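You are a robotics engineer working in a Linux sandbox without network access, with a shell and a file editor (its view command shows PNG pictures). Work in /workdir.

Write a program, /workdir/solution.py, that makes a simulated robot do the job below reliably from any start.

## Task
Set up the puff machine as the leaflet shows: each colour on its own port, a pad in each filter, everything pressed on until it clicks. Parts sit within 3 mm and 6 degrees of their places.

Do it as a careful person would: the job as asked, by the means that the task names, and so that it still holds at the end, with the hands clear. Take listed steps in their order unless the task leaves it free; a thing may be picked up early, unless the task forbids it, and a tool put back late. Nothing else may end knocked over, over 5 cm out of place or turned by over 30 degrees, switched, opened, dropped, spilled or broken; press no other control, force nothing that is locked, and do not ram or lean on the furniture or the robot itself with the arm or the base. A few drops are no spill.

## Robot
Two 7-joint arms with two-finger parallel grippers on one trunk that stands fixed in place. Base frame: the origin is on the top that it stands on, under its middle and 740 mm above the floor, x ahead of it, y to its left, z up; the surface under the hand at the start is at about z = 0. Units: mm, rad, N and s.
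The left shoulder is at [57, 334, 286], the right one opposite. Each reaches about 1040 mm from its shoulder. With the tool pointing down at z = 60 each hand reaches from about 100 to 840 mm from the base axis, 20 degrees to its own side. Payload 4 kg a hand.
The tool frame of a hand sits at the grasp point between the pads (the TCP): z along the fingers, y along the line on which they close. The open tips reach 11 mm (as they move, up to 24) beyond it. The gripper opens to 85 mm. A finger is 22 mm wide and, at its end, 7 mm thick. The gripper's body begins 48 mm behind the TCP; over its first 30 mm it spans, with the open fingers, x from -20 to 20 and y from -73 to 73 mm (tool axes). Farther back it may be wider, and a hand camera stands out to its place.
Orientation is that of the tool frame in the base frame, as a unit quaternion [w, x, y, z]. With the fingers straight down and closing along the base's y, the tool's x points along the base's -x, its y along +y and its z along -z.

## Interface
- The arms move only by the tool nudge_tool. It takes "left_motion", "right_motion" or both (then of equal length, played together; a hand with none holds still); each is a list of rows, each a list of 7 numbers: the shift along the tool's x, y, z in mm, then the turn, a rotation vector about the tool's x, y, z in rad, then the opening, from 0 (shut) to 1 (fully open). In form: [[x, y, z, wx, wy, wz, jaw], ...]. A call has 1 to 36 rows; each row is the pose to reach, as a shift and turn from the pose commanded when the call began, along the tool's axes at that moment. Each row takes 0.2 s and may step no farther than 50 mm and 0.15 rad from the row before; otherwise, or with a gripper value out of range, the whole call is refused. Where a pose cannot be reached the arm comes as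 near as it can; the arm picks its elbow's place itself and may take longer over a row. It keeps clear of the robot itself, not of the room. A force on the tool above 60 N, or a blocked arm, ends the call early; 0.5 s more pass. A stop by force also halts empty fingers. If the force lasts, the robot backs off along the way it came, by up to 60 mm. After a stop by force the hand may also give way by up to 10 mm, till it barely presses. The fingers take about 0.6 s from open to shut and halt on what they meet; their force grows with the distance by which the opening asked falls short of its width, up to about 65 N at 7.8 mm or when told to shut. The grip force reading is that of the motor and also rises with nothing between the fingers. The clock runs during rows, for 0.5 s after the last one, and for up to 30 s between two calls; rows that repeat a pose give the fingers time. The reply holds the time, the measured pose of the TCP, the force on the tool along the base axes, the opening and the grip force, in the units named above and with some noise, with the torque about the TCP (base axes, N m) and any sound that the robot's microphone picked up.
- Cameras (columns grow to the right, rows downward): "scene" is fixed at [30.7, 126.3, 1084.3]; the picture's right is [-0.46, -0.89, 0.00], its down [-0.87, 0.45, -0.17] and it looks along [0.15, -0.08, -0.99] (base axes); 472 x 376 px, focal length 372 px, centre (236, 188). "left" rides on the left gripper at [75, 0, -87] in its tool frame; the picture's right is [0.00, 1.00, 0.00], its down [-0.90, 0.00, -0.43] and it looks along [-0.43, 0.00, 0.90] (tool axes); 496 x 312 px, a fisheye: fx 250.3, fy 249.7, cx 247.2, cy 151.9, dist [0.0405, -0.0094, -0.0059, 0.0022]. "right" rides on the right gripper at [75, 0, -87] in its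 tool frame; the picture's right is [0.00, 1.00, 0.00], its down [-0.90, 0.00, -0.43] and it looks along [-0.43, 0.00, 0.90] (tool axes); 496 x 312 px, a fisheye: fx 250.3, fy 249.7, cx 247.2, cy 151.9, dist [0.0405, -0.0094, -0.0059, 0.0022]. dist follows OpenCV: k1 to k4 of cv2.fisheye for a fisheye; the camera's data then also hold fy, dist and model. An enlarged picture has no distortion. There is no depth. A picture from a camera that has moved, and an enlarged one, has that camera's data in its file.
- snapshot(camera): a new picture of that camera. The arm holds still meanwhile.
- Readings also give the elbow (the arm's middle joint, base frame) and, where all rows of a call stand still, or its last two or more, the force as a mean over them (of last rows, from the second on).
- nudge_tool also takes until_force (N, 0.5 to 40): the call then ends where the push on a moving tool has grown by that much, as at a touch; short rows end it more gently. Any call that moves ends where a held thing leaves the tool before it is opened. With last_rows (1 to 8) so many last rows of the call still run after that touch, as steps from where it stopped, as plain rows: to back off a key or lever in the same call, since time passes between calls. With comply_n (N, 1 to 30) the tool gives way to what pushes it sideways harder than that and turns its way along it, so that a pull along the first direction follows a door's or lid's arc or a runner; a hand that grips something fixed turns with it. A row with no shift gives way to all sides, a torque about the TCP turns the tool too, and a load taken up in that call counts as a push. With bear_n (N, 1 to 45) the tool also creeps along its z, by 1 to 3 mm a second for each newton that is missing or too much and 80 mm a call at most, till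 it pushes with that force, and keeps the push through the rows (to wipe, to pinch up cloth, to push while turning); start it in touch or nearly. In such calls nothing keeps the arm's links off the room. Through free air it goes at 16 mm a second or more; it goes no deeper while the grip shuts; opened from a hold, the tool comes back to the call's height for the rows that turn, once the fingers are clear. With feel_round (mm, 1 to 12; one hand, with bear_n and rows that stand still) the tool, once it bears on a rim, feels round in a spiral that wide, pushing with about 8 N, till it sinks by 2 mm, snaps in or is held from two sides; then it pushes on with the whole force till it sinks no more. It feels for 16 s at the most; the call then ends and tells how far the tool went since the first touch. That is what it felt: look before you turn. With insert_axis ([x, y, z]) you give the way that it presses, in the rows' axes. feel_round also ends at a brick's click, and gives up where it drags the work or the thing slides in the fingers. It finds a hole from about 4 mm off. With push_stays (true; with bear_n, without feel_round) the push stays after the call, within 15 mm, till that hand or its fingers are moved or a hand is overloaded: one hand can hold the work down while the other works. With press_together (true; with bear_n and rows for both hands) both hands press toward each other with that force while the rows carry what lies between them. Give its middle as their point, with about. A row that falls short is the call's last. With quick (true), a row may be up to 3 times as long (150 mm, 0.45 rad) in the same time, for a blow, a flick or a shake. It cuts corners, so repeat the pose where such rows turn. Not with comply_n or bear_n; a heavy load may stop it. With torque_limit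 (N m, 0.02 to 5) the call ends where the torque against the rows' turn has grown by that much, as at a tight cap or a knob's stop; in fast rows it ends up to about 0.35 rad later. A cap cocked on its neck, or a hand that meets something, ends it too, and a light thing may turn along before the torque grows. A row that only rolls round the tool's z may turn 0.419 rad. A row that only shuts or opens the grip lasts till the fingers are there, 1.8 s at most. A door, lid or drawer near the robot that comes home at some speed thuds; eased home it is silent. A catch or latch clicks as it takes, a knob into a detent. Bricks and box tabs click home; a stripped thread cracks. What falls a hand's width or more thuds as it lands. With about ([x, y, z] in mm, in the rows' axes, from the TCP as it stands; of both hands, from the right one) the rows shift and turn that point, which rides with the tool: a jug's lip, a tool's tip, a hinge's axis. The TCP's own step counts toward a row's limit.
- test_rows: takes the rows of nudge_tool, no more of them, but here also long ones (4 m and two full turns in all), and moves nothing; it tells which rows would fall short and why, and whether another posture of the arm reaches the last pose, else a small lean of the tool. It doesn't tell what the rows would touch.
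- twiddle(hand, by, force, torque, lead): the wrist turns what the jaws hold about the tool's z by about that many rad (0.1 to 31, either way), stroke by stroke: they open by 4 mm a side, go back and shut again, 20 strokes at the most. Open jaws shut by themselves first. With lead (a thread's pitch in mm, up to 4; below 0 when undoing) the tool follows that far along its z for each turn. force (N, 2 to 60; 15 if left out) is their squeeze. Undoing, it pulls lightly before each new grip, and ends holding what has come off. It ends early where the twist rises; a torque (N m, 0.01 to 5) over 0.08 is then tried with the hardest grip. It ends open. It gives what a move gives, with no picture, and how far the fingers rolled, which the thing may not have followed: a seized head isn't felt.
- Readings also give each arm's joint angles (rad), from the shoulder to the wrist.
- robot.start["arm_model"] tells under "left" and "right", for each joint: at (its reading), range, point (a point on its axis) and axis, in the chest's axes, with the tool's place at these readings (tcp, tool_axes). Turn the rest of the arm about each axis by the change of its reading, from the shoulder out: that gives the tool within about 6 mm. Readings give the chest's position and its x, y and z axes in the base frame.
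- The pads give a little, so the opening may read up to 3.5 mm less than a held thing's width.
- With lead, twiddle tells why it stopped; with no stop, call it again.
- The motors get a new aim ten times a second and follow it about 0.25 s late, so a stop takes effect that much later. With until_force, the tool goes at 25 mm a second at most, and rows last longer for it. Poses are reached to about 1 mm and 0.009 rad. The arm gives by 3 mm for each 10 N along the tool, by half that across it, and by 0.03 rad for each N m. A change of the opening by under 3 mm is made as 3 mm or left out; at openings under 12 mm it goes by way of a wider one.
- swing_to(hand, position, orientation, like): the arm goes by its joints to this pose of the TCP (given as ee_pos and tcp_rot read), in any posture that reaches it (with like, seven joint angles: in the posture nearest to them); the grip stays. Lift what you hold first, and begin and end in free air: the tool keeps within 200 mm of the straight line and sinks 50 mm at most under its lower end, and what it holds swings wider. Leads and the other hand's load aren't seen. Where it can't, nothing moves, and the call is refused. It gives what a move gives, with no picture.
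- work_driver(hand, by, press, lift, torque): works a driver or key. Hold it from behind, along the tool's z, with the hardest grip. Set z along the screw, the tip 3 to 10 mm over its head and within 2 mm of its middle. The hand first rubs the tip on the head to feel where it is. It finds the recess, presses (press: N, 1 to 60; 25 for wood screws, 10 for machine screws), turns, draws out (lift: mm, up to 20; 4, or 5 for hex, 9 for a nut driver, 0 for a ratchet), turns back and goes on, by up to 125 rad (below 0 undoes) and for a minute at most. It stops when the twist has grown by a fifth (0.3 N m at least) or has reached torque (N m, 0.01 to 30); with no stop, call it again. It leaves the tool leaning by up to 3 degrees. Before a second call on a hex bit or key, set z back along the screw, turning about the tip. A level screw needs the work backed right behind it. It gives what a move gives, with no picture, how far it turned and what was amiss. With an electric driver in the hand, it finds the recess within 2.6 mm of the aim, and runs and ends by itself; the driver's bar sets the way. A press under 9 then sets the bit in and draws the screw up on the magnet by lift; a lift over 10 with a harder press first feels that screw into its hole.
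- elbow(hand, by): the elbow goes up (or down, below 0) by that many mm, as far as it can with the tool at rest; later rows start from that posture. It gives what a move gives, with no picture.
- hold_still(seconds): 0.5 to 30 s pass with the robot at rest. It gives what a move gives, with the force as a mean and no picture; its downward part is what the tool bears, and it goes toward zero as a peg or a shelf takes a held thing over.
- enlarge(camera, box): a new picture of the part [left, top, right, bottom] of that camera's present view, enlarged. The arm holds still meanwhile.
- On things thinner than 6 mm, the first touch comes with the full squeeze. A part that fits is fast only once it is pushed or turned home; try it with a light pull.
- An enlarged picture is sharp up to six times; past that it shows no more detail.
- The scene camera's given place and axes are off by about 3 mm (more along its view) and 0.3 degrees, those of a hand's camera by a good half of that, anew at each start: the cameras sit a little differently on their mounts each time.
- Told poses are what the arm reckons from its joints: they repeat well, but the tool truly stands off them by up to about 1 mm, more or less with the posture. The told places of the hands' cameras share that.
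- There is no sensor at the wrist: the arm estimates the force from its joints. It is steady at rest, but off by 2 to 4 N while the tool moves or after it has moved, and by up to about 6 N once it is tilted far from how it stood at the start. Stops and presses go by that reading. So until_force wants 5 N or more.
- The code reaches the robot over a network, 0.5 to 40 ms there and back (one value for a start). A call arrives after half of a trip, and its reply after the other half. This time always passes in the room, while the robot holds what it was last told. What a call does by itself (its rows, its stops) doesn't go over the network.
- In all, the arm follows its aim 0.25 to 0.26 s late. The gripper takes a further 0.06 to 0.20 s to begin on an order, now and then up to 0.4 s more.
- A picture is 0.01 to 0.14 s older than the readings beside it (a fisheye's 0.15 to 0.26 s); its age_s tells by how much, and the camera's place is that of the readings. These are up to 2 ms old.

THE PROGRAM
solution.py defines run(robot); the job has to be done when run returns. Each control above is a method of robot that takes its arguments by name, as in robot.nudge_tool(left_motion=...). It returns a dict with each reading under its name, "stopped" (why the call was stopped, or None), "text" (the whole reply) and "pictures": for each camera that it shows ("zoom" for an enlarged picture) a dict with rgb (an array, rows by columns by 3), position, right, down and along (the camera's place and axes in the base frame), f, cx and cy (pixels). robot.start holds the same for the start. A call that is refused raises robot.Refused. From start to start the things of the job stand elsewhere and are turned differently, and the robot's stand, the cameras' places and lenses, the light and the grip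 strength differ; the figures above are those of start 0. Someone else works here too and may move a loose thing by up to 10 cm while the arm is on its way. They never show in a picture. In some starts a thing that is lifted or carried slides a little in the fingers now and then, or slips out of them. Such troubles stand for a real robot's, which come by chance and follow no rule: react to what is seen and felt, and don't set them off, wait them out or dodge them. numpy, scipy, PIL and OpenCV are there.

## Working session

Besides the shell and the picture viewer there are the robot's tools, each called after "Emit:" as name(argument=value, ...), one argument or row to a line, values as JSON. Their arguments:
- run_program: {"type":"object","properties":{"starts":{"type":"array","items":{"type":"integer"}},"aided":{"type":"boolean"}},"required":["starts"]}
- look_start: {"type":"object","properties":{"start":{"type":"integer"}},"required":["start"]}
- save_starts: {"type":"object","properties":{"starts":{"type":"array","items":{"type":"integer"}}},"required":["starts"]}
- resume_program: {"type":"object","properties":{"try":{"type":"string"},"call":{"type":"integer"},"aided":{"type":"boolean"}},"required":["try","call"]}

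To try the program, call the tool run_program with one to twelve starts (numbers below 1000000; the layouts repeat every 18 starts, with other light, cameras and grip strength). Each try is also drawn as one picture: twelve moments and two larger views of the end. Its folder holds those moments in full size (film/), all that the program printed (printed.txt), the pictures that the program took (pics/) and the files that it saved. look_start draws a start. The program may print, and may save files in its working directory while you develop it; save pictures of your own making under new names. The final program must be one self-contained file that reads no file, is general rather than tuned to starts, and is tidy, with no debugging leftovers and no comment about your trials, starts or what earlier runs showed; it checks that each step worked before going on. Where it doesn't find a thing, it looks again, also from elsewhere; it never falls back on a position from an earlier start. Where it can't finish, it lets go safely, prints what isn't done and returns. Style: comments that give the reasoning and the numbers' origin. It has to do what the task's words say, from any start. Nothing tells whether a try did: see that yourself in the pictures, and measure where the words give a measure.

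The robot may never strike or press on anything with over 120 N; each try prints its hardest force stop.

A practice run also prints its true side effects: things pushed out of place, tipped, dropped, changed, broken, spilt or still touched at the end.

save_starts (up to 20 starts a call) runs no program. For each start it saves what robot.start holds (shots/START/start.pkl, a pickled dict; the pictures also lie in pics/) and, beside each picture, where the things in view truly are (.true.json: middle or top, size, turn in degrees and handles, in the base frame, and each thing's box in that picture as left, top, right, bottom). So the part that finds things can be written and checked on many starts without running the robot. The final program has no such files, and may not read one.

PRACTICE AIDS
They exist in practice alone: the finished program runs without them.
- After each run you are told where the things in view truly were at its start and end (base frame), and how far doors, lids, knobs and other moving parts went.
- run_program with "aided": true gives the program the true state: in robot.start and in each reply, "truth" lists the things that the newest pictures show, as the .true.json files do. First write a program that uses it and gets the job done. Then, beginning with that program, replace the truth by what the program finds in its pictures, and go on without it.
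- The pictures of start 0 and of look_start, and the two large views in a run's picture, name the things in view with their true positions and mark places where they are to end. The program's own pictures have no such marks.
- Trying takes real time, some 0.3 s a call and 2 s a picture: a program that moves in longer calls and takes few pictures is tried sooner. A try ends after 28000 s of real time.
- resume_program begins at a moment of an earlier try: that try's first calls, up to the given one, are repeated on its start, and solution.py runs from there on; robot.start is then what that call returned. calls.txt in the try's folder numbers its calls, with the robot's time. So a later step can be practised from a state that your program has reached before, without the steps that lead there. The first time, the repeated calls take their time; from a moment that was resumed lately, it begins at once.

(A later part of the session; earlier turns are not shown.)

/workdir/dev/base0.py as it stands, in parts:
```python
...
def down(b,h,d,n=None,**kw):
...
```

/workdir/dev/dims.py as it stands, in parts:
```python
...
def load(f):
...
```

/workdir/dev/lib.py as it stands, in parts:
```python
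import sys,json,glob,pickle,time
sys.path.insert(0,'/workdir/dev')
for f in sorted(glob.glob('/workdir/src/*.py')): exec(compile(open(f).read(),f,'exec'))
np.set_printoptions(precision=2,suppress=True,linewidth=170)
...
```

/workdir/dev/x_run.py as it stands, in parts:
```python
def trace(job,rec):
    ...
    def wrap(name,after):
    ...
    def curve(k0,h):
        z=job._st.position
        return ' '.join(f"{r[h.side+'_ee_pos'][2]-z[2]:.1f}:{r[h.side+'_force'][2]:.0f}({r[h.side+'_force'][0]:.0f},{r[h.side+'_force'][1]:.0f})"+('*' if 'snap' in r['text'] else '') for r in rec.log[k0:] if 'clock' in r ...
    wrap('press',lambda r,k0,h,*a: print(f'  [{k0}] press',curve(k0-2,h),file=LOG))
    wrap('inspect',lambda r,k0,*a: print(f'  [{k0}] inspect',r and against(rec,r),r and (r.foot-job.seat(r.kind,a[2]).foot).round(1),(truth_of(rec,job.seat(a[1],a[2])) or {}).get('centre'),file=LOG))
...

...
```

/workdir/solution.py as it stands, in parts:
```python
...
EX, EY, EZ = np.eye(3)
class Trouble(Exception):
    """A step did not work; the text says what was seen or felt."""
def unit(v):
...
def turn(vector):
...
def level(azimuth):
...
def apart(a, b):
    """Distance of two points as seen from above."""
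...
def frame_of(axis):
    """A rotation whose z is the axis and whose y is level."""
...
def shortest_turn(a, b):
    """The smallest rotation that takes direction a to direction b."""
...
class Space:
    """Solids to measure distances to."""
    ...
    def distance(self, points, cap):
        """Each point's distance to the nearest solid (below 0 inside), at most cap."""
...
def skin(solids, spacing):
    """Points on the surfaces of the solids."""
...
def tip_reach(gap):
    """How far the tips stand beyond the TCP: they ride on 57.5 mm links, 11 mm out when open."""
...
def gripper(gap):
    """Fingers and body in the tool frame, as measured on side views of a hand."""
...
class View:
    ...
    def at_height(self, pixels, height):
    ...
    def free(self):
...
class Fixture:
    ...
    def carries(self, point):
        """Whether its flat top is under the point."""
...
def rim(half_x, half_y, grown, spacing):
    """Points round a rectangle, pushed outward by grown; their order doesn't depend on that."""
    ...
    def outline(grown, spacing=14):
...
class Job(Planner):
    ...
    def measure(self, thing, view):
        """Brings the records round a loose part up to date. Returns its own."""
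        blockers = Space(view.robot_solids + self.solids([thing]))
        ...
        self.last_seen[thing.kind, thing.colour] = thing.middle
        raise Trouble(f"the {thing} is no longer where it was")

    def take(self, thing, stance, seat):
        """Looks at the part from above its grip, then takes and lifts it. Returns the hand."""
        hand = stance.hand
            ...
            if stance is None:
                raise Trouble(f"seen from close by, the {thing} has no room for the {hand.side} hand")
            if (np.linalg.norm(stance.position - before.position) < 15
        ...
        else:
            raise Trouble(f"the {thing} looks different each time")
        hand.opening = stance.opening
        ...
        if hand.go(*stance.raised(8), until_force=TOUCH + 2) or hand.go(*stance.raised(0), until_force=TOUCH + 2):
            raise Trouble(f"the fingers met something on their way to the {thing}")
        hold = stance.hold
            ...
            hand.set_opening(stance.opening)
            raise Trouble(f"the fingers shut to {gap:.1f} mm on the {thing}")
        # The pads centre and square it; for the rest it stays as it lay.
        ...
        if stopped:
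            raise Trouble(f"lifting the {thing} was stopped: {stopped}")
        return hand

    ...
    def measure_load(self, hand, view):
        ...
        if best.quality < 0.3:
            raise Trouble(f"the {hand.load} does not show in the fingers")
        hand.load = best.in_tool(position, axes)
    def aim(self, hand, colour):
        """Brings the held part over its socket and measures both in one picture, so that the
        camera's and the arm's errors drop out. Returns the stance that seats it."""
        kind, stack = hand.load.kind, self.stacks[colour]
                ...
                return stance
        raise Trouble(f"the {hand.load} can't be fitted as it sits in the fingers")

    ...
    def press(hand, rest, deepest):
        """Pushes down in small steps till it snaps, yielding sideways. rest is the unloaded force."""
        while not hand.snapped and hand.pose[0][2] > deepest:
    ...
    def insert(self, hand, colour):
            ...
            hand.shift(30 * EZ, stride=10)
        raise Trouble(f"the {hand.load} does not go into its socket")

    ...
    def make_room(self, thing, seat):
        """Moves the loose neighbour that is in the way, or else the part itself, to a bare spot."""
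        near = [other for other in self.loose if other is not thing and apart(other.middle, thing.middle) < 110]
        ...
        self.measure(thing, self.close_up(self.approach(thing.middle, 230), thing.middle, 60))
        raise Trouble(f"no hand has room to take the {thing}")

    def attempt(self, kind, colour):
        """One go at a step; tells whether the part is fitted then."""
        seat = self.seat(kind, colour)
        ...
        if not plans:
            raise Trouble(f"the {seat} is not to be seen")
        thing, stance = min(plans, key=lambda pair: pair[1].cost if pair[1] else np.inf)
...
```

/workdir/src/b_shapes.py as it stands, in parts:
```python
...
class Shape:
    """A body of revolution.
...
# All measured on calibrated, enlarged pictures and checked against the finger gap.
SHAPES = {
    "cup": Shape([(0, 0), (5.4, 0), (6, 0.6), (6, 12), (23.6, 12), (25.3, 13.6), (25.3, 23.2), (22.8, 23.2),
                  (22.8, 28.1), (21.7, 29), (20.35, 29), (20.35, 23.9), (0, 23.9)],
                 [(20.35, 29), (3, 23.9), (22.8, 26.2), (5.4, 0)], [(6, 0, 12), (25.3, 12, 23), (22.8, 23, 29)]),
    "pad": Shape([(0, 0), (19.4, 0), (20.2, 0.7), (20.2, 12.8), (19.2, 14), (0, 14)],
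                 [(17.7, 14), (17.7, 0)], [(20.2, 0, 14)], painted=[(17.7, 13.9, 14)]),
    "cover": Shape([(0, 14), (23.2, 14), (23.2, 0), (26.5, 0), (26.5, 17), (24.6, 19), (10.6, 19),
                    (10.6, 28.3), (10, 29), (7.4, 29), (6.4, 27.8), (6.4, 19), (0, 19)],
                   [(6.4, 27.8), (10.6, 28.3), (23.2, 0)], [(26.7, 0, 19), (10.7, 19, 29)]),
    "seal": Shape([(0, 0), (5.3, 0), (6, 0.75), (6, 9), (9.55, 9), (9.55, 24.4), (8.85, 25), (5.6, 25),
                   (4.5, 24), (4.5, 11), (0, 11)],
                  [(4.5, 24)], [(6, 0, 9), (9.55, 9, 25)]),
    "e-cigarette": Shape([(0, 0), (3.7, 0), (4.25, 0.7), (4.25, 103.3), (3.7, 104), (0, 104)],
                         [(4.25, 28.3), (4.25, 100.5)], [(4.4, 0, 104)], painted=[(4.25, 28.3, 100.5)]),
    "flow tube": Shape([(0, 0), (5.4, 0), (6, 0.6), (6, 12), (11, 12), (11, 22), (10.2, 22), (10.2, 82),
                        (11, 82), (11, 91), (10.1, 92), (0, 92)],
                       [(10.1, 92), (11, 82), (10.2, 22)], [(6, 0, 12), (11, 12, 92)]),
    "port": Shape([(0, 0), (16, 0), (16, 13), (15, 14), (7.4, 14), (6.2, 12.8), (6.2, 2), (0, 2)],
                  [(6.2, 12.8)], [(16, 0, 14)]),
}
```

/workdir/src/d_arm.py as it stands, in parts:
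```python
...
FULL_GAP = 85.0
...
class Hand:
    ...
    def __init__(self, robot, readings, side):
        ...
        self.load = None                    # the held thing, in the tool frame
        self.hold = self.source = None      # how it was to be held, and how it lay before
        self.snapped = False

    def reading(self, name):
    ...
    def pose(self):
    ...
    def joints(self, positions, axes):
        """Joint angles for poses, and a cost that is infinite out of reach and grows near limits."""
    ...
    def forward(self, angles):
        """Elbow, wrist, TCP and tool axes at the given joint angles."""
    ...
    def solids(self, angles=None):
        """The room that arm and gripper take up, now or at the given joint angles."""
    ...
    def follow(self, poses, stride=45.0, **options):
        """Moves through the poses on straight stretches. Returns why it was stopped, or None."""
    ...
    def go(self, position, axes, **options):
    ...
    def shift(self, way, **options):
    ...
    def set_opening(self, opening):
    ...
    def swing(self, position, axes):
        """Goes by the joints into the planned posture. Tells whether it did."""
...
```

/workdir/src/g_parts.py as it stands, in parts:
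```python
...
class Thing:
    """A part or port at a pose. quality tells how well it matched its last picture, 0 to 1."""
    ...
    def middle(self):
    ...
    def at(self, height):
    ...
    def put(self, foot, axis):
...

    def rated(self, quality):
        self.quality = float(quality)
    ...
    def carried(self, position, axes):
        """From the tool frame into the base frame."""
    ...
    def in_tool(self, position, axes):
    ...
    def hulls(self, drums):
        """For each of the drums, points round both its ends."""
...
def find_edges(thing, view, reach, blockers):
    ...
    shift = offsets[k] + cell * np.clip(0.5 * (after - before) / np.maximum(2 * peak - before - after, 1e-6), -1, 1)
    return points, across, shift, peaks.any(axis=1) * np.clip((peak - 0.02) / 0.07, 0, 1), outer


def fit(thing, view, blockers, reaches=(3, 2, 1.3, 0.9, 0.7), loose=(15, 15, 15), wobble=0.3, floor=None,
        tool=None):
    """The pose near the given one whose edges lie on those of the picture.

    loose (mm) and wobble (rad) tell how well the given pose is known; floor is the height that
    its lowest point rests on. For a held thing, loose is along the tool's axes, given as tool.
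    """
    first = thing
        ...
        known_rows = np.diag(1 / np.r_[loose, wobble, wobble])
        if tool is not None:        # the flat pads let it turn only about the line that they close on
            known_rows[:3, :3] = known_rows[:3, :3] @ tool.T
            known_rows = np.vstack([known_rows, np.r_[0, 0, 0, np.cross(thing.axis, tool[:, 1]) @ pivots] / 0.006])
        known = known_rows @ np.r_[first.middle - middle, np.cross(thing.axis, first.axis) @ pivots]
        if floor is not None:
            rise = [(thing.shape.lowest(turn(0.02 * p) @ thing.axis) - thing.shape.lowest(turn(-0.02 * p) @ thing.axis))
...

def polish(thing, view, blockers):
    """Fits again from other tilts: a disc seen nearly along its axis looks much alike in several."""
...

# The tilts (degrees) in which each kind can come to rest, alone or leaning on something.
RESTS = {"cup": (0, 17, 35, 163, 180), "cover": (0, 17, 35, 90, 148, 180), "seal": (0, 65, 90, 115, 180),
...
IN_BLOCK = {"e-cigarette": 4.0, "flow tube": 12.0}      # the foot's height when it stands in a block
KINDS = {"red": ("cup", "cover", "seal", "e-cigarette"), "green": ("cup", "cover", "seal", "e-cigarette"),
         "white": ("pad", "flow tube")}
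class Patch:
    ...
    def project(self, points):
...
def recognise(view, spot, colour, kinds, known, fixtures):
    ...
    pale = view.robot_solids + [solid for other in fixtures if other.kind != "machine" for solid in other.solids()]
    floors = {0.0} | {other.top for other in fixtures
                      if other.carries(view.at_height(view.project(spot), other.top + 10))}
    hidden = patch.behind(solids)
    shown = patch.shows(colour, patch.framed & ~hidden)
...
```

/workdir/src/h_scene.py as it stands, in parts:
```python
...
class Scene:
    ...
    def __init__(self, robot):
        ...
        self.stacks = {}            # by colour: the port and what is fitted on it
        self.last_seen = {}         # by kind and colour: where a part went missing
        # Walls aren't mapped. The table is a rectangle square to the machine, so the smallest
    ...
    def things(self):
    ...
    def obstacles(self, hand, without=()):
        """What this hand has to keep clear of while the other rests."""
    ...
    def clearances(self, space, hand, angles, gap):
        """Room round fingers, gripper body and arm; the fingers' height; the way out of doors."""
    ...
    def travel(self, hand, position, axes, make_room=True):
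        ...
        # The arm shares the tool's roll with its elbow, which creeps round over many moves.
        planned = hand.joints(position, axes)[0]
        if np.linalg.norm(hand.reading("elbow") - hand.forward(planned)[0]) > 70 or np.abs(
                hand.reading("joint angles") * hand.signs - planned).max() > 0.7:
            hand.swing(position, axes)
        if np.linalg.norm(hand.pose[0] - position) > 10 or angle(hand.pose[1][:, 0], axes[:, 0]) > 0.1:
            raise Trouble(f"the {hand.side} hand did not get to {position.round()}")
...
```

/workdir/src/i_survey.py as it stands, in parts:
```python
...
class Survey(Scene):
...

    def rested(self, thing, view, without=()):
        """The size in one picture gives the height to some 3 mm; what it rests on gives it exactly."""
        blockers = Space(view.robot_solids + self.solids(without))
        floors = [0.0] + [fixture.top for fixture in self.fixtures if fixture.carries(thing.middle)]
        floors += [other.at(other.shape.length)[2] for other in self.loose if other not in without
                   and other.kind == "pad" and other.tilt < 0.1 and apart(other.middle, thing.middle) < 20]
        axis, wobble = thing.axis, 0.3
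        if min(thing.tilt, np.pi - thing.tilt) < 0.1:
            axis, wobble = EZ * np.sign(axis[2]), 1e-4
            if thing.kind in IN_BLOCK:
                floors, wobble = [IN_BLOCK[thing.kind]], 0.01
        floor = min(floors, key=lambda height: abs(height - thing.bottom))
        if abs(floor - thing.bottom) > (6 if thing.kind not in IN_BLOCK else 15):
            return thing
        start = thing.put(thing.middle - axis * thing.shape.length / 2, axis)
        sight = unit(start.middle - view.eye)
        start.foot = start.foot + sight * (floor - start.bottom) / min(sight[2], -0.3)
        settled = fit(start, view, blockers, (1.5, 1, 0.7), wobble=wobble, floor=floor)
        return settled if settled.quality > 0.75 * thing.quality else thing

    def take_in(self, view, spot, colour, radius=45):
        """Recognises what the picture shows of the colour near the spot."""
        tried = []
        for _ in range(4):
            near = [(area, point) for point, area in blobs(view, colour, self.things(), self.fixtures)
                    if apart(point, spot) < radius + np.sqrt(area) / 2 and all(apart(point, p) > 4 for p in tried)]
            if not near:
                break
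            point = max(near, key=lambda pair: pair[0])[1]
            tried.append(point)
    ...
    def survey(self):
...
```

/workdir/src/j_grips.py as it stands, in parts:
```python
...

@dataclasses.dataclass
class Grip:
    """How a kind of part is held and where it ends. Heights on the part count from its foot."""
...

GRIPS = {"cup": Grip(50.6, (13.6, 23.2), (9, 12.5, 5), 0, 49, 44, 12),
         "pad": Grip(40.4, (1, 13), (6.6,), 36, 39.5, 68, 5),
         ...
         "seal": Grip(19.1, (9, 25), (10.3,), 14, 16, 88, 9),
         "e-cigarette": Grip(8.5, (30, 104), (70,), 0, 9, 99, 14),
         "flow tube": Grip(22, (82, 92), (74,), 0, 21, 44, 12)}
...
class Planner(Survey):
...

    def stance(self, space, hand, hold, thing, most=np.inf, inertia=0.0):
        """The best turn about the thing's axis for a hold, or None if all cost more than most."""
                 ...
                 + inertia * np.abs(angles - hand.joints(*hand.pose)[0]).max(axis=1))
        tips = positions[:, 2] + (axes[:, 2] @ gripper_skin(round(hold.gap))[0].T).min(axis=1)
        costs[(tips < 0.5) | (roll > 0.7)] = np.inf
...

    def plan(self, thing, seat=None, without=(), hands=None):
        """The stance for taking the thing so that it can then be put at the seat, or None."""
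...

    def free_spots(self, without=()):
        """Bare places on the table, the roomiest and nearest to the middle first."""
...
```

```bash
cd /workdir && python - <<'E'
def sub(p,a,b):
    p='/workdir/src/'+p; s=open(p).read(); assert s.count(a)==1,(p,a,s.count(a)); open(p,'w').write(s.replace(a,b))
def between(p,a,b,new):
    p='/workdir/src/'+p; s=open(p).read(); i=s.index(a); j=s.index(b,i) if b else len(s); open(p,'w').write(s[:i]+new+s[j:])
between('b_shapes.py','SHAPES = {',None,'''SHAPES = {
    "cup": Shape([(0, 0), (5.3, 0), (5.9, 0.6), (5.9, 12), (23.3, 12), (24.95, 13.6), (24.95, 23.2), (22.5, 23.2),
                  (22.5, 28.1), (21.4, 29), (20.1, 29), (20.1, 23.9), (0, 23.9)],
                 [(20.1, 29), (3, 23.9), (22.5, 26.2), (5.3, 0)], [(6, 0, 12), (25, 12, 23), (22.5, 23, 29)]),
    "pad": Shape([(0, 0), (19.2, 0), (19.95, 0.7), (19.95, 12.8), (19, 14), (0, 14)],
                 [(17.5, 14), (17.5, 0)], [(20, 0, 14)], painted=[(17.5, 13.9, 14)]),
    "cover": Shape([(0, 14), (22.9, 14), (22.9, 0), (26.15, 0), (26.15, 17), (24.3, 19), (10.5, 19),
                    (10.5, 28.3), (9.9, 29), (7.3, 29), (6.3, 27.8), (6.3, 19), (0, 19)],
                   [(6.3, 27.8), (10.5, 28.3), (22.9, 0)], [(26.4, 0, 19), (10.6, 19, 29)]),
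    "seal": Shape([(0, 0), (5.2, 0), (5.9, 0.75), (5.9, 9), (9.42, 9), (9.42, 24.4), (8.75, 25), (5.5, 25),
                   (4.45, 24), (4.45, 11), (0, 11)],
                  [(4.45, 24)], [(6, 0, 9), (9.5, 9, 25)]),
    "e-cigarette": Shape([(0, 0), (3.65, 0), (4.2, 0.7), (4.2, 103.3), (3.65, 104), (0, 104)],
                         [(4.2, 28.3), (4.2, 100.5)], [(4.3, 0, 104)], painted=[(4.2, 28.3, 100.5)]),
    "flow tube": Shape([(0, 0), (5.3, 0), (5.9, 0.6), (5.9, 12), (10.87, 12), (10.87, 22), (10.05, 22), (10.05, 82),
                        (10.87, 82), (10.87, 91), (10, 92), (0, 92)],
                       [(10, 92), (10.87, 82), (10.05, 22)], [(6, 0, 12), (11, 12, 92)]),
    "port": Shape([(0, 0), (15.9, 0), (15.9, 13), (14.9, 14), (7.35, 14), (6.15, 12.8), (6.15, 2), (0, 2)],
                  [(6.15, 12.8)], [(16, 0, 14)]),
}
''')
sub('g_parts.py','''    return points, across, shift, peaks.any(axis=1) * np.clip((peak - 0.02) / 0.07, 0, 1), outer
''','''    sure = peaks.any(axis=1) * np.clip((peak - 0.02) / 0.07, 0, 1)
    if thing.kind == "pad" and reach > 1.2:     # its faint rim would latch onto its white face, 2.5 mm in
        sure *= np.hypot(local[:, 0], local[:, 1]) < 18
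    return points, across, shift, sure, outer
''')
sub('g_parts.py','''        tool=None):''','''        loose_axes=np.eye(3), square_to=None):''')
sub('g_parts.py','''    loose (mm) and wobble (rad) tell how well the given pose is known; floor is the height that
    its lowest point rests on. For a held thing, loose is along the tool's axes, given as tool.
''','''    loose (mm, along loose_axes) and wobble (rad) tell how well the given pose is known; floor is
    the height that its lowest point rests on, square_to a direction that its axis is square to.
''')
sub('g_parts.py','''        if tool is not None:        # the flat pads let it turn only about the line that they close on
            known_rows[:3, :3] = known_rows[:3, :3] @ tool.T
            known_rows = np.vstack([known_rows, np.r_[0, 0, 0, np.cross(thing.axis, tool[:, 1]) @ pivots] / 0.006])
        known = known_rows @ np.r_[first.middle - middle, np.cross(thing.axis, first.axis) @ pivots]
''','''        known_rows[:3, :3] = known_rows[:3, :3] @ loose_axes.T
        known = known_rows @ np.r_[first.middle - middle, np.cross(thing.axis, first.axis) @ pivots]
        if square_to is not None:
            known_rows = np.vstack([known_rows, np.r_[0, 0, 0, np.cross(thing.axis, square_to) @ pivots] / 0.005])
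            known = np.r_[known, -thing.axis @ square_to / 0.005]
''')
between('g_parts.py','def polish(','# The tilts (degrees)','''def polish(thing, view, blockers, floor=None):
    """Fits again from other tilts: a disc seen nearly along its axis looks much alike in several."""
    for _ in range(3):
        sight = unit(view.eye - thing.middle)
        axes = [thing.axis, 2 * (thing.axis @ sight) * sight - thing.axis]
        axes += [turn(0.22 * frame_of(thing.axis) @ level(a)) @ thing.axis for a in np.arange(4) * np.pi / 2]
        best = max((fit(thing.turned(axis).lowered(floor, view), view, blockers, (2, 1.3, 0.9, 0.7),
                        loose=(15, 15, 6), floor=floor) for axis in axes), key=lambda each: each.quality)
        if best.quality < thing.quality + 0.015:
            break
        thing = best
    return thing


def floors_under(point, view, things, fixtures):
    """The heights of the table and of the flat tops that a thing seen toward the point may lie on."""
    def over(height):
        return view.at_height(view.project(point), height + 9)

    floors = {0.0} | {fixture.top for fixture in fixtures if fixture.carries(over(fixture.top))}
    for thing in things:
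        top = thing.at(thing.shape.length)
        if thing.shape.radius > 15 and thing.tilt < 0.1 and apart(over(top[2]), top) < thing.shape.radius + 4:
            floors.add(round(top[2]))
    return floors


''')
sub('g_parts.py','''    def rated(self, quality):''','''    def turned(self, axis):
        """About its middle."""
        return self.put(self.middle - unit(axis) * self.shape.length / 2, axis)

    def lowered(self, floor, view):
        """Shifted along the line of sight till it rests at that height, if one is given."""
        sight = unit(self.middle - view.eye)
        return self if floor is None else self.put(self.foot + sight * (floor - self.bottom) / min(sight[2], -0.3), self.axis)

    def rated(self, quality):''')
sub('g_parts.py','''    floors = {0.0} | {other.top for other in fixtures
                      if other.carries(view.at_height(view.project(spot), other.top + 10))}
''','''    floors = floors_under(spot, view, known, fixtures)
''')
between('i_survey.py','    def rested(','    def take_in(','''    def rested(self, thing, view, without=()):
        """The size in one picture gives the height to some 3 mm; what it rests on gives it exactly.

        Of poses that match about as well, the plainer one is taken: flat on a top, then leaning.
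        """
        others = [other for other in self.things() if other not in without]
        blockers = Space(view.robot_solids + self.solids(without))
        if thing.kind in IN_BLOCK and thing.tilt < 0.1 and thing.bottom < 24:
            return fit(thing.turned(EZ).lowered(IN_BLOCK[thing.kind], view), view, blockers,
                       (4, 2.5, 1.5, 1, 0.8), loose=(3, 3, 0.1), wobble=0.015)
        options = [(0, polish(thing, view, blockers))] if thing.bottom > 4 else []
        for floor in floors_under(thing.middle, view, others, self.fixtures):
            if thing.bottom - floor > 15 or (floor - thing.bottom > 15 and floor > 0):
                continue
            leaning = polish(fit(thing.lowered(floor, view), view, blockers, floor=floor), view, blockers, floor)
            options.append((0.04, leaning))
            if abs(leaning.axis[2]) > 0.9:
                options.append((0.12, fit(leaning.turned(EZ * leaning.axis[2]).lowered(floor, view), view, blockers,
                                          wobble=1e-4, floor=floor)))
            elif abs(leaning.axis[2]) < 0.25:
                options.append((0.12, fit(leaning.turned(leaning.axis * (1, 1, 0)).lowered(floor, view), view, blockers,
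                                          floor=floor, square_to=EZ)))
        # No part lies inside a pad; what seems to, lies on it.
        pads = [other for other in others if other.kind == "pad"]
        best = max(options, key=lambda pair: pair[0] + pair[1].quality - 0.3 * any(
            apart(pad.middle, pair[1].middle) < 20 and pair[1].bottom < pad.middle[2] for pad in pads))[1]
        return best.turned(-best.axis) if best.kind == "pad" and best.axis[2] < 0 else best     # its faces are alike

''')
sub('h_scene.py','''        planned = hand.joints(position, axes)[0]
        if np.linalg.norm(hand.reading("elbow") - hand.forward(planned)[0]) > 70 or np.abs(
                hand.reading("joint angles") * hand.signs - planned).max() > 0.7:
            hand.swing(position, axes)
''','''        # A swing sets that right but grips anew, so with a load it is done only if it has to be.
        planned, actual = hand.joints(position, axes)[0], hand.reading("joint angles") * hand.signs
        crept = max(np.linalg.norm(hand.reading("elbow") - hand.forward(planned)[0]) / 100, np.abs(actual - planned).max())
        if crept > (2 if hand.load else 0.75) or (crept > 0.3 and self.clearances(space, hand, actual, hand.gap)[2] < 15):
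            hand.swing(position, axes)
''')
sub('h_scene.py','''        self.last_seen = {} ''','''        self.failed_grips = []      # their poses; others are preferred from then on
        self.last_seen = {} ''')
between('j_grips.py','GRIPS = {','@dataclasses.dataclass\nclass Stance','''GRIPS = {"cup": Grip(50, (13.6, 23.2), (9, 12.5, 5), 0, 49.5, 44.3, 12),
         "pad": Grip(40, (1, 13), (6.6,), 36, 40, 68, 5),
         "cover": Grip(52.5, (0, 17), (3,), 0, 52, 68.3, 5),
         "seal": Grip(19, (9, 25), (10.3,), 14, 16.5, 88.3, 9),
         "e-cigarette": Grip(8.5, (30, 104), (70,), 0, 9.5, 99.3, 14),
         "flow tube": Grip(21.8, (82, 92), (74,), 0, 21.5, 44.3, 12)}
HOVER = 85.0        # from this far above, the camera sees past the fingers and what they hold


@dataclasses.dataclass
class Hold:
    """A part in the tool frame, with width, opening and gap as in a Grip."""
    part: Thing
    width: float
    opening: float
    gap: float
    cost: float = 0.0
    fitting: bool = True        # else the fingers are over its foot, and it can only be moved


def wall_holds(kind, colour, wall, lowests):
    """Across a stretch of its wall, the tool at all slants from along its axis to square to it."""
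    grip, found = GRIPS[kind], {}
    tip, wall = tip_reach(grip.gap), np.arange(*wall, 0.25)
    body = Space(gripper(round(grip.gap))[1][4:])
    for degrees, lowest, lying in itertools.product(range(-90, 91, 15), lowests, (False, True)):
        sin, cos = np.sin(np.radians(degrees)), np.cos(np.radians(degrees))
        axis, onward = np.array([sin, 0, -cos]), np.copysign(1, sin) * np.array([cos, 0, sin])
        # How far the tips' middle goes past the axis: on a lying part their corner stays off the table.
        past = np.arange(min(grip.width / 2 - 1.3 - 11 * cos, 14) if lying and degrees else 14, -12, -0.5)
        feet = tip * EZ - np.outer(past, onward) - (lowest + 11 * abs(sin)) * axis
        x, _, z = np.moveaxis(feet[:, None] + np.outer(wall, axis), -1, 0)
        # The length of wall on the 22 by 37 mm pads; near their edges it counts for less.
        contact = 0.25 * (np.clip(np.minimum(tip - z, 11 - np.abs(x)) / 4, 0, 1) * (tip - z < 37)).sum(axis=1)
        k = np.argmax(np.minimum(contact, 15) - 0.01 * np.abs(x.mean(axis=1)))
        part = Thing(kind, colour, feet[k], axis)
        if contact[k] > 2 and body.distance(skin(part.solids(), 5), 5).min() > 2:
            cost = 10 / min(contact[k], 15) + (degrees / 60) ** 2 + 0.3 * lowests.index(lowest) + 0.4 * (degrees != 0)
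            found[degrees, lowest, round(past[k])] = Hold(part, grip.width, grip.opening, grip.gap, cost)
    return list(found.values())


@functools.lru_cache(maxsize=None)
def holds(kind, colour):
    """All ways to hold a part, best first."""
    grip, length = GRIPS[kind], SHAPES[kind].length
    found = wall_holds(kind, colour, grip.wall, grip.lowest)
    if length < 40:
        # A short part may have fallen on its head, or lie so that only its ends are free.
        wall = (length - grip.wall[1], length - grip.wall[0])
        for hold in wall_holds(kind, colour, wall, (max(wall[0] - 3, 2),)):
            found.append(dataclasses.replace(hold, part=hold.part.turned(-hold.part.axis), cost=hold.cost + 1, fitting=False))
        for axis in (EY, -EY):
            foot = (tip_reach(length) - min(grip.width / 2 - 1.5, 20)) * EZ - axis * length / 2
            found.append(Hold(Thing(kind, colour, foot, axis), length, length - 4, length - 1, 3, False))
    return sorted(found, key=lambda hold: hold.cost)


''')
sub('j_grips.py','''        tips = positions''','''        for failed_position, failed_axes in self.failed_grips:
            alike = np.minimum(np.abs(axes[:, :, 1] @ failed_axes[:, 1]), axes[:, :, 2] @ failed_axes[:, 2])
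            costs += 2 * (np.linalg.norm(positions - failed_position, axis=1) < 20) * (alike > 0.95)
        tips = positions''')
between('j_grips.py','    def plan(','    def free_spots','''    def plan(self, thing, port=None, without=(), hands=None):
        """The stance for taking the thing so that it can then be fitted over that port, or None."""
        if self.buried(thing, without):
            return None
        best, most, without = None, np.inf, [thing, *without]
        spaces = {hand: (self.obstacles(hand, without), self.obstacles(hand, without + self.stacks.get(port, [])))
                  for hand in hands or self.hands}
        for hold, hand in itertools.product(holds(thing.kind, thing.colour), spaces):
            if hold.cost >= most:
                break
            if port and not hold.fitting:
                continue
            taking = self.stance(spaces[hand][0], hand, hold, thing, most - hold.cost, inertia=0.25)
            if taking is None:
                continue
            taking.cost += hold.cost
            if port:        # the holds are made to clear the stack that the part goes on
                leaving = self.stance(spaces[hand][1], hand, hold, self.seat(thing.kind, port), most - taking.cost)
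                taking.cost += leaving.cost if leaving else np.inf
            if taking.cost < most:
                best, most = taking, taking.cost
        return best

''')
sub('j_grips.py','''    def stance(self, space''','''    def seat(self, kind, port):
        """The part as it will sit over the port of that colour."""
        return Thing(kind, own_colour(kind, port), np.r_[self.stacks[port][0].foot[:2], GRIPS[kind].seat])

    def stance(self, space''')
E
cat > src/k_job.py <<'E'


# ---------------------------------------------------------------- taking and leaving parts

TOUCH = 8.0         # N: a touch, clear of the 2 to 4 N by which the force reading is off in motion
FIRMEST = 48.0      # N: over the 45 N that a push fit may take, under the arm's own stop at 60 N


class Handler(Planner):
    """Picks parts up and puts them down."""

    def measure(self, thing, view):
        """Brings the records round a loose part up to date. Returns its own."""
        blockers = Space(view.robot_solids + self.solids([thing]))
        seen = thing if thing.kind in IN_BLOCK and thing.tilt < 0.1 else fit(
            thing, view, blockers, (4, 3, 2, 1.3, 0.9, 0.7), loose=(8, 8, 3))
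        seen = self.rested(seen, view, [thing])
        self.loose.remove(thing)
        if seen.quality > 0.5:
            self.note(seen)
        for colour in KINDS:
            if colour != "white" or thing.kind in self.missing(colour):
                self.take_in(view, thing.middle, colour, 70)
        for seen in self.loose:
            if str(seen) == str(thing) and apart(seen.middle, thing.middle) < 35:
                return seen
        self.last_seen[str(thing)] = thing.middle
        raise Trouble(f"the {thing} is no longer where it was")

    def take(self, thing, stance, port=None):
        """Looks at the part from above its grip, then takes and lifts it. Returns the hand."""
        hand = stance.hand
        for _ in range(4):
            hand.set_opening(stance.opening)
            self.travel(hand, *stance.raised(HOVER))
            thing = self.measure(thing, self.close_up(hand, thing.middle, 60))
            before, stance = stance, self.plan(thing, port, hands=[hand])
            if stance is None:
                raise Trouble(f"seen from close by, the {thing} has no room for the {hand.side} hand")
            if (np.linalg.norm(stance.position - before.position) < 15
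                    and Rotation.from_matrix(before.axes.T @ stance.axes).magnitude() < 0.3):
                break
        else:
            raise Trouble(f"the {thing} looks different each time")
        hold, hand.opening = stance.hold, stance.opening
        hand.go(*stance.raised(HOVER - 5))
        # The second, short move takes out the first one's error.
        if hand.go(*stance.raised(8), until_force=TOUCH + 2) or hand.go(*stance.raised(0), until_force=TOUCH + 2):
            self.failed_grips.append(stance.raised(0))
            raise Trouble(f"the fingers met something on their way to the {thing}")
        hand.set_opening(hold.opening)
        gap = hand.gap
        if not hold.fills(gap):
            hand.set_opening(stance.opening)
            self.failed_grips.append(stance.raised(0))
            raise Trouble(f"the fingers shut to {gap:.1f} mm on the {thing}")
        # The pads centre and square it; for the rest it stays as it lay.
        part = thing.in_tool(*hand.pose)
        part = part.turned(part.axis * (1, 0, 1) + hold.part.axis * (0, 9, 0))
        part.foot[1] -= part.middle[1]
        hand.load, hand.hold = part, hold
        self.loose.remove(thing)
        stopped = hand.shift(25 * EZ, stride=8) or hand.shift((HOVER - 25) * EZ, stride=25)
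        if stopped:
            raise Trouble(f"lifting the {thing} was stopped: {stopped}")
        return hand

    def stance_for_load(self, hand, place, without=()):
        hold = dataclasses.replace(hand.hold, part=hand.load)
        return self.stance(self.obstacles(hand, without), hand, hold, place, inertia=0.25)

    @staticmethod
    def measure_load(hand, view):
        """Where the held part sits in the fingers; it may have slid, or turned about their closing line."""
        position, axes = hand.pose
        held, blockers = hand.load.carried(position, axes), Space(view.robot_solids)
        between_pads = {"loose_axes": axes, "square_to": axes[:, 1]}
        best = fit(held, view, blockers, (2, 1.3, 0.9, 0.7), loose=(1.5, 1, 1.5), wobble=0.03, **between_pads)
        if best.quality < 0.75:
            pivot = position + (tip_reach(hand.gap) - 8) * axes[:, 2]
            for slide, twist in itertools.product((0, 4, 8, -4), (0, 0.2, -0.2, 0.4, -0.4)):
                rotation = turn(twist * axes[:, 1])
                start = held.put(pivot + rotation @ (held.foot - pivot) - slide * EZ, rotation @ held.axis)
                other = fit(start, view, blockers, (4, 3, 2, 1.3, 0.9, 0.7), loose=(5, 1, 5), **between_pads)
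                if other.quality > best.quality + 0.06:
                    best = other
        if best.quality < 0.3:
            raise Trouble(f"the {hand.load} does not show in the fingers")
        hand.load = best.in_tool(position, axes)

    @staticmethod
    def let_go(hand, rest, opening):
        """Opens and withdraws; returns the part where it was left. rest is the unloaded force reading."""
        # The push comes off first (the arm gives 0.35 mm a newton), or the hand would spring on.
        push = (hand.reading("force") - rest)[2]
        if push > 4:
            hand.shift(0.35 * (push - 2) * EZ)
        part = hand.load.carried(*hand.pose)
        hand.set_opening(opening)
        hand.load = None
        hand.shift(HOVER * EZ, stride=20)
        return part

    def set_down(self, hand, port=None):
        """Puts the held part on a bare spot, if it can so that it may be fitted from there."""
        part, options = hand.load, []
        # Upright if it is a disc, else on its side; if need be at a slant, from which it topples.
        tilts = {0: 0, 35: 1, 90: 3, 148: 9} if part.shape.radius > 15 else {90: 0, 75: 2, 60: 4, 115: 4}
        for spot, (tilt, penalty) in itertools.product(self.free_spots()[:3], tilts.items()):
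            for heading in np.arange(8 if tilt else 1) * np.pi / 4:
                axis = np.cos(np.radians(tilt)) * EZ + np.sin(np.radians(tilt)) * level(heading)
                place = part.put((spot - axis * part.shape.length / 2) * (1, 1, 0) - part.shape.lowest(axis) * EZ, axis)
                stance = self.stance_for_load(hand, place)
                if stance:
                    options.append((stance.cost + penalty, stance, place))
        if not options:
            raise Trouble(f"there is nowhere to put the {part} down")
        options.sort(key=lambda option: option[0])
        stance = next((stance for _, stance, place in options[:8] if port and self.plan(place, port)), options[0][1])
        self.travel(hand, *stance.raised(HOVER))
        hand.follow([stance.raised(25)], stride=25)
        rest = hand.reading("force")
        hand.go(*stance.raised(-0.5), until_force=TOUCH)
        self.note(self.let_go(hand, rest, stance.opening))

    def make_room(self, thing, port):
        """Moves the loose neighbour that is in the way, or else the part itself, to a bare spot."""
        near = [other for other in self.loose if other is not thing and apart(other.middle, thing.middle) < 110]
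        near.sort(key=lambda other: apart(other.middle, thing.middle))
        for other in [other for other in near if self.plan(thing, port, [other])] + [thing] + near:
            stance = self.plan(other)
            if stance:
                self.set_down(self.take(other, stance), port if other is thing else None)
                return
        self.measure(thing, self.close_up(self.approach(thing.middle, 230), thing.middle, 60))
        raise Trouble(f"no hand has room to take the {thing}")

    def recover(self):
        """After trouble: the hands go up out of the way and are emptied."""
        for hand in self.hands:
            if hand.load and not hand.hold.fills(hand.gap):
                self.last_seen[str(hand.load)] = hand.load.carried(*hand.pose).middle
                hand.load = None
            if hand.pose[0][2] < 150:
                hand.shift(60 * EZ, stride=15)
            if hand.load:
                self.set_down(hand)


# ---------------------------------------------------------------- fitting parts

class Job(Handler):
    """Fits the parts one by one."""

    def aim(self, hand, port):
        """Brings the held part over its socket and measures both in one picture, so that the
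        camera's and the arm's errors drop out. Returns the stance that seats it."""
        kind, stack = hand.load.kind, self.stacks[port]
        seat, sockets = self.seat(kind, port), [thing for thing in stack if thing.kind != "pad"]
        # A seal hardly shows against its cover, so the cover is placed first.
        sockets = sockets[-2:] if kind == "e-cigarette" else sockets[-1:]
        height = HOVER if seat.shape.radius > 15 else GRIPS[kind].entry + 28
        stance = self.stance_for_load(hand, seat, stack)
        for _ in range(3):
            if stance is None:
                break
            self.travel(hand, *stance.raised(height))
            shown = [hand.load.carried(*hand.pose), *sockets]
            view = self.close_up(hand, np.vstack([hull for thing in shown for hull in thing.hulls(thing.shape.drums)]), 8)
            self.measure_load(hand, view)
            position, axes = hand.pose
            held, offset = hand.load.carried(position, axes), np.zeros(3)
            for socket in sockets:
                blockers = Space(view.robot_solids + self.solids([socket]) + held.solids())
                seen = fit(socket.put(socket.foot + offset, EZ), view, blockers, loose=(1, 1, 0.6), wobble=0.01)
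                if seen.quality > 0.35:
                    offset = (seen.at(seen.shape.length) - socket.foot) * (1, 1, 0)
            seat.foot[:2] = stack[0].foot[:2] + offset[:2]
            axes = shortest_turn(held.axis, EZ) @ axes
            stance = dataclasses.replace(stance, position=seat.foot - axes @ hand.load.foot, axes=axes)
            angles, cost = hand.joints(stance.position, axes)
            if cost + self.crowding(self.obstacles(hand, stack), hand, angles, hand.gap) == np.inf:
                stance = self.stance_for_load(hand, seat, stack)
            elif held.tilt < 0.07 and apart(held.foot, seat.foot) < 6:
                return stance
        raise Trouble(f"the {hand.load} can't be fitted as it sits in the fingers")

    @staticmethod
    def press(hand, rest, deepest):
        """Pushes down in small steps till it snaps, yielding sideways."""
        while not hand.snapped and hand.pose[0][2] > deepest:
            force = hand.reading("force") - rest
            # The arm gives 0.15 mm a newton across the tool; half of that per step doesn't overshoot.
            aside = np.clip(0.08 * np.sign(force) * np.maximum(np.abs(force) - 3, 0), -1, 1) * (1, 1, 0)
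            if force[2] > FIRMEST or hand.shift(aside - 2 * EZ):
                break

    def insert(self, hand, port):
        """Sets the held part into its socket and, if the grip allows, presses it home."""
        kind = hand.load.kind
        entry = GRIPS[kind].entry
        for attempt in range(3):
            stance = self.aim(hand, port)
            hand.follow([stance.raised(entry + 14)], stride=25)
            hand.go(*stance.raised(entry + 5))
            rest, hand.snapped = hand.reading("force"), False
            hand.go(*stance.raised(-1.5), until_force=TOUCH)
            touch = hand.pose[0][2]
            # The chamfers take up the first 2 mm; a touch higher than that is on the rim.
            inside = touch - stance.position[2] < entry - 2.2
            if not inside:
                way = (-EZ @ hand.pose[1]).tolist()
                hand.follow([hand.pose], bear_n=TOUCH + 2, feel_round=4, insert_axis=way)
                inside = hand.snapped or touch - hand.pose[0][2] > 1.5
            # A pad only lies in its cup, and a seal would turn in its slanted grip.
            if inside and kind not in ("pad", "seal"):
                self.press(hand, rest, stance.position[2] - 4)
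            # A loose e-cigarette wouldn't stand.
            if hand.snapped or (inside and kind != "e-cigarette"):
                self.let_go(hand, rest, stance.opening)
                return
            hand.shift(30 * EZ, stride=10)
        raise Trouble(f"the {hand.load} does not go into its socket")

    def press_on_top(self, kind, port):
        """Presses a part that stands in its socket home with the flat of the shut fingertips."""
        seat, entry = self.seat(kind, port), GRIPS[kind].entry
        top = seat.shape.outline[-1, 1] if kind == "cup" else seat.shape.length
        hold = Hold(seat.put((tip_reach(0) + top) * EZ, -EZ), 0, 0, 0)
        stances = [self.stance(self.obstacles(hand, self.stacks[port]), hand, hold, seat, inertia=0.25) for hand in self.hands]
        stance = min(filter(None, stances), key=lambda stance: stance.cost, default=None)
        if stance is None:
            raise Trouble(f"no hand gets straight over the {seat}")
        hand = stance.hand
        hand.set_opening(0)
        self.stacks[port].append(seat.put(seat.foot + entry * EZ, EZ))
        try:
            self.travel(hand, *stance.raised(entry + 30))
        finally:
            self.stacks[port].pop()
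        hand.go(*stance.raised(entry + 5))
        rest, hand.snapped = hand.reading("force"), False
        hand.go(*stance.raised(-1.5), until_force=TOUCH)
        self.press(hand, rest, stance.position[2] - 4)
        hand.shift((0.35 * FIRMEST + 50) * EZ, stride=15)
        hand.set_opening(FULL_GAP / 2)
        return hand

    def inspect(self, hand, kind, port):
        """Looks whether the part sits at its place; if not, it counts as loose again."""
        seat = self.seat(kind, port)
        view = self.close_up(hand, np.vstack(seat.hulls(seat.shape.drums)), 25)
        blockers = Space(view.robot_solids + self.solids())
        seen = fit(seat, view, blockers, loose=(3, 3, 3), wobble=0.1)
        if hand.snapped and seen.quality > 0.25:
            return seen
        seen = polish(seen, view, blockers)
        # Tighter than the task's 3 mm and 6 degrees by what the picture may be off.
        if seen.quality > 0.5 and np.linalg.norm(seen.foot - seat.foot) < 2.7 and seen.tilt < 0.08:
            return seen
        if seen.quality > 0.5:
            self.note(seen)
        self.last_seen[str(seat)] = seat.middle
        raise Trouble(f"the {seat} does not sit at its place")

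    def attempt(self, kind, port):
        """One go at a step; tells whether the part is fitted then."""
        seat = self.seat(kind, port)
        if not any(str(thing) == str(seat) for thing in self.loose):
            self.search(kind, seat.colour, self.last_seen.get(str(seat)))
        plans = [(thing, self.plan(thing, port)) for thing in self.loose if str(thing) == str(seat)]
        if not plans:
            raise Trouble(f"the {seat} is not to be seen")
        thing, stance = min(plans, key=lambda pair: pair[1].cost if pair[1] else np.inf)
        if stance is None:
            self.make_room(thing, port)
            return False
        hand = self.take(thing, stance, port)
        self.insert(hand, port)
        if kind != "pad" and not hand.snapped:
            hand = self.press_on_top(kind, port)
        self.inspect(hand, kind, port)
        self.stacks[port].append(seat)
        return True

    def step(self, kind, port):
        troubled = False
        for _ in range(10):
            try:
                if troubled:
                    self.recover()
                troubled = False
                if self.attempt(kind, port):
                    return True
            except Trouble as trouble:
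                print(f"{kind} over the {port} port: {trouble}")
                troubled = True
        return False


def run(robot):
    job = Job(robot)
    work(job)


def work(job):
    job.survey()
    failed = set()
    for kind, port in STEPS:
        if port in failed or not job.step(kind, port):
            failed.add(port)
            print(f"NOT DONE: {kind} over the {port} port")
    for hand in job.hands:
        job.rest(hand)
E
python - <<'E'
def sub(p,a,b):
    p='/workdir/'+p; s=open(p).read(); assert s.count(a)==1,(p,a,s.count(a)); open(p,'w').write(s.replace(a,b))
sub('src/j_grips.py','''    fitting: bool = True        # else the fingers are over its foot, and it can only be moved
''','''    fitting: bool = True        # else the fingers are over its foot, and it can only be moved

    def fills(self, gap):
        """Whether the fingers have the part between them when they read that gap."""
        return max(self.opening + 0.6, self.gap - 4.5) < gap < self.width + 2.5
''')
sub('src/d_arm.py','''        self.hold = self.source = None      # how it was to be held, and how it lay before
''','''        self.hold = None                    # how it was meant to be held
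''')
sub('dev/x_run.py',"""    wrap('press',""","""    def ins(r,k0,h,*a):
        for k in range(k0,len(rec.log)):
            r=rec.log[k]; ar=r.get('args',{})
            if ar.get('until_force') or ar.get('feel_round'): print(f"  [{k}] {'feel' if ar.get('feel_round') else 'touch'} at",(np.array(r[h.side+'_ee_pos'])-job._st.position).round(1),r['stopped'] if ar.get('feel_round') else '',file=LOG)
    wrap('insert',ins)
    _s=job.stance
    wrap('press',""")
sub('dev/x_run.py',"""        z=job._st.position
""","""        z=job._st.position if h.load else np.array([0,0,job._deep+4])
""")
sub('dev/x_run.py',"""lambda r,k0,h,*a: print(f'  [{k0}] press',""","""lambda r,k0,h,*a: setattr(job,'_deep',a[1]) or print(f'  [{k0}] press',""")
E
python dev/build.py dev/x_log.py dev/x_run.py && python -m pyflakes solution.py 2>&1 | head; python -c "
exec(open('/workdir/dev/lib.py').read())
print([len(holds(k,'red')) for k in GRIPS])"
```

```text
python3.13: No module named pyflakes
[54, 34, 28, 52, 19, 25]
```

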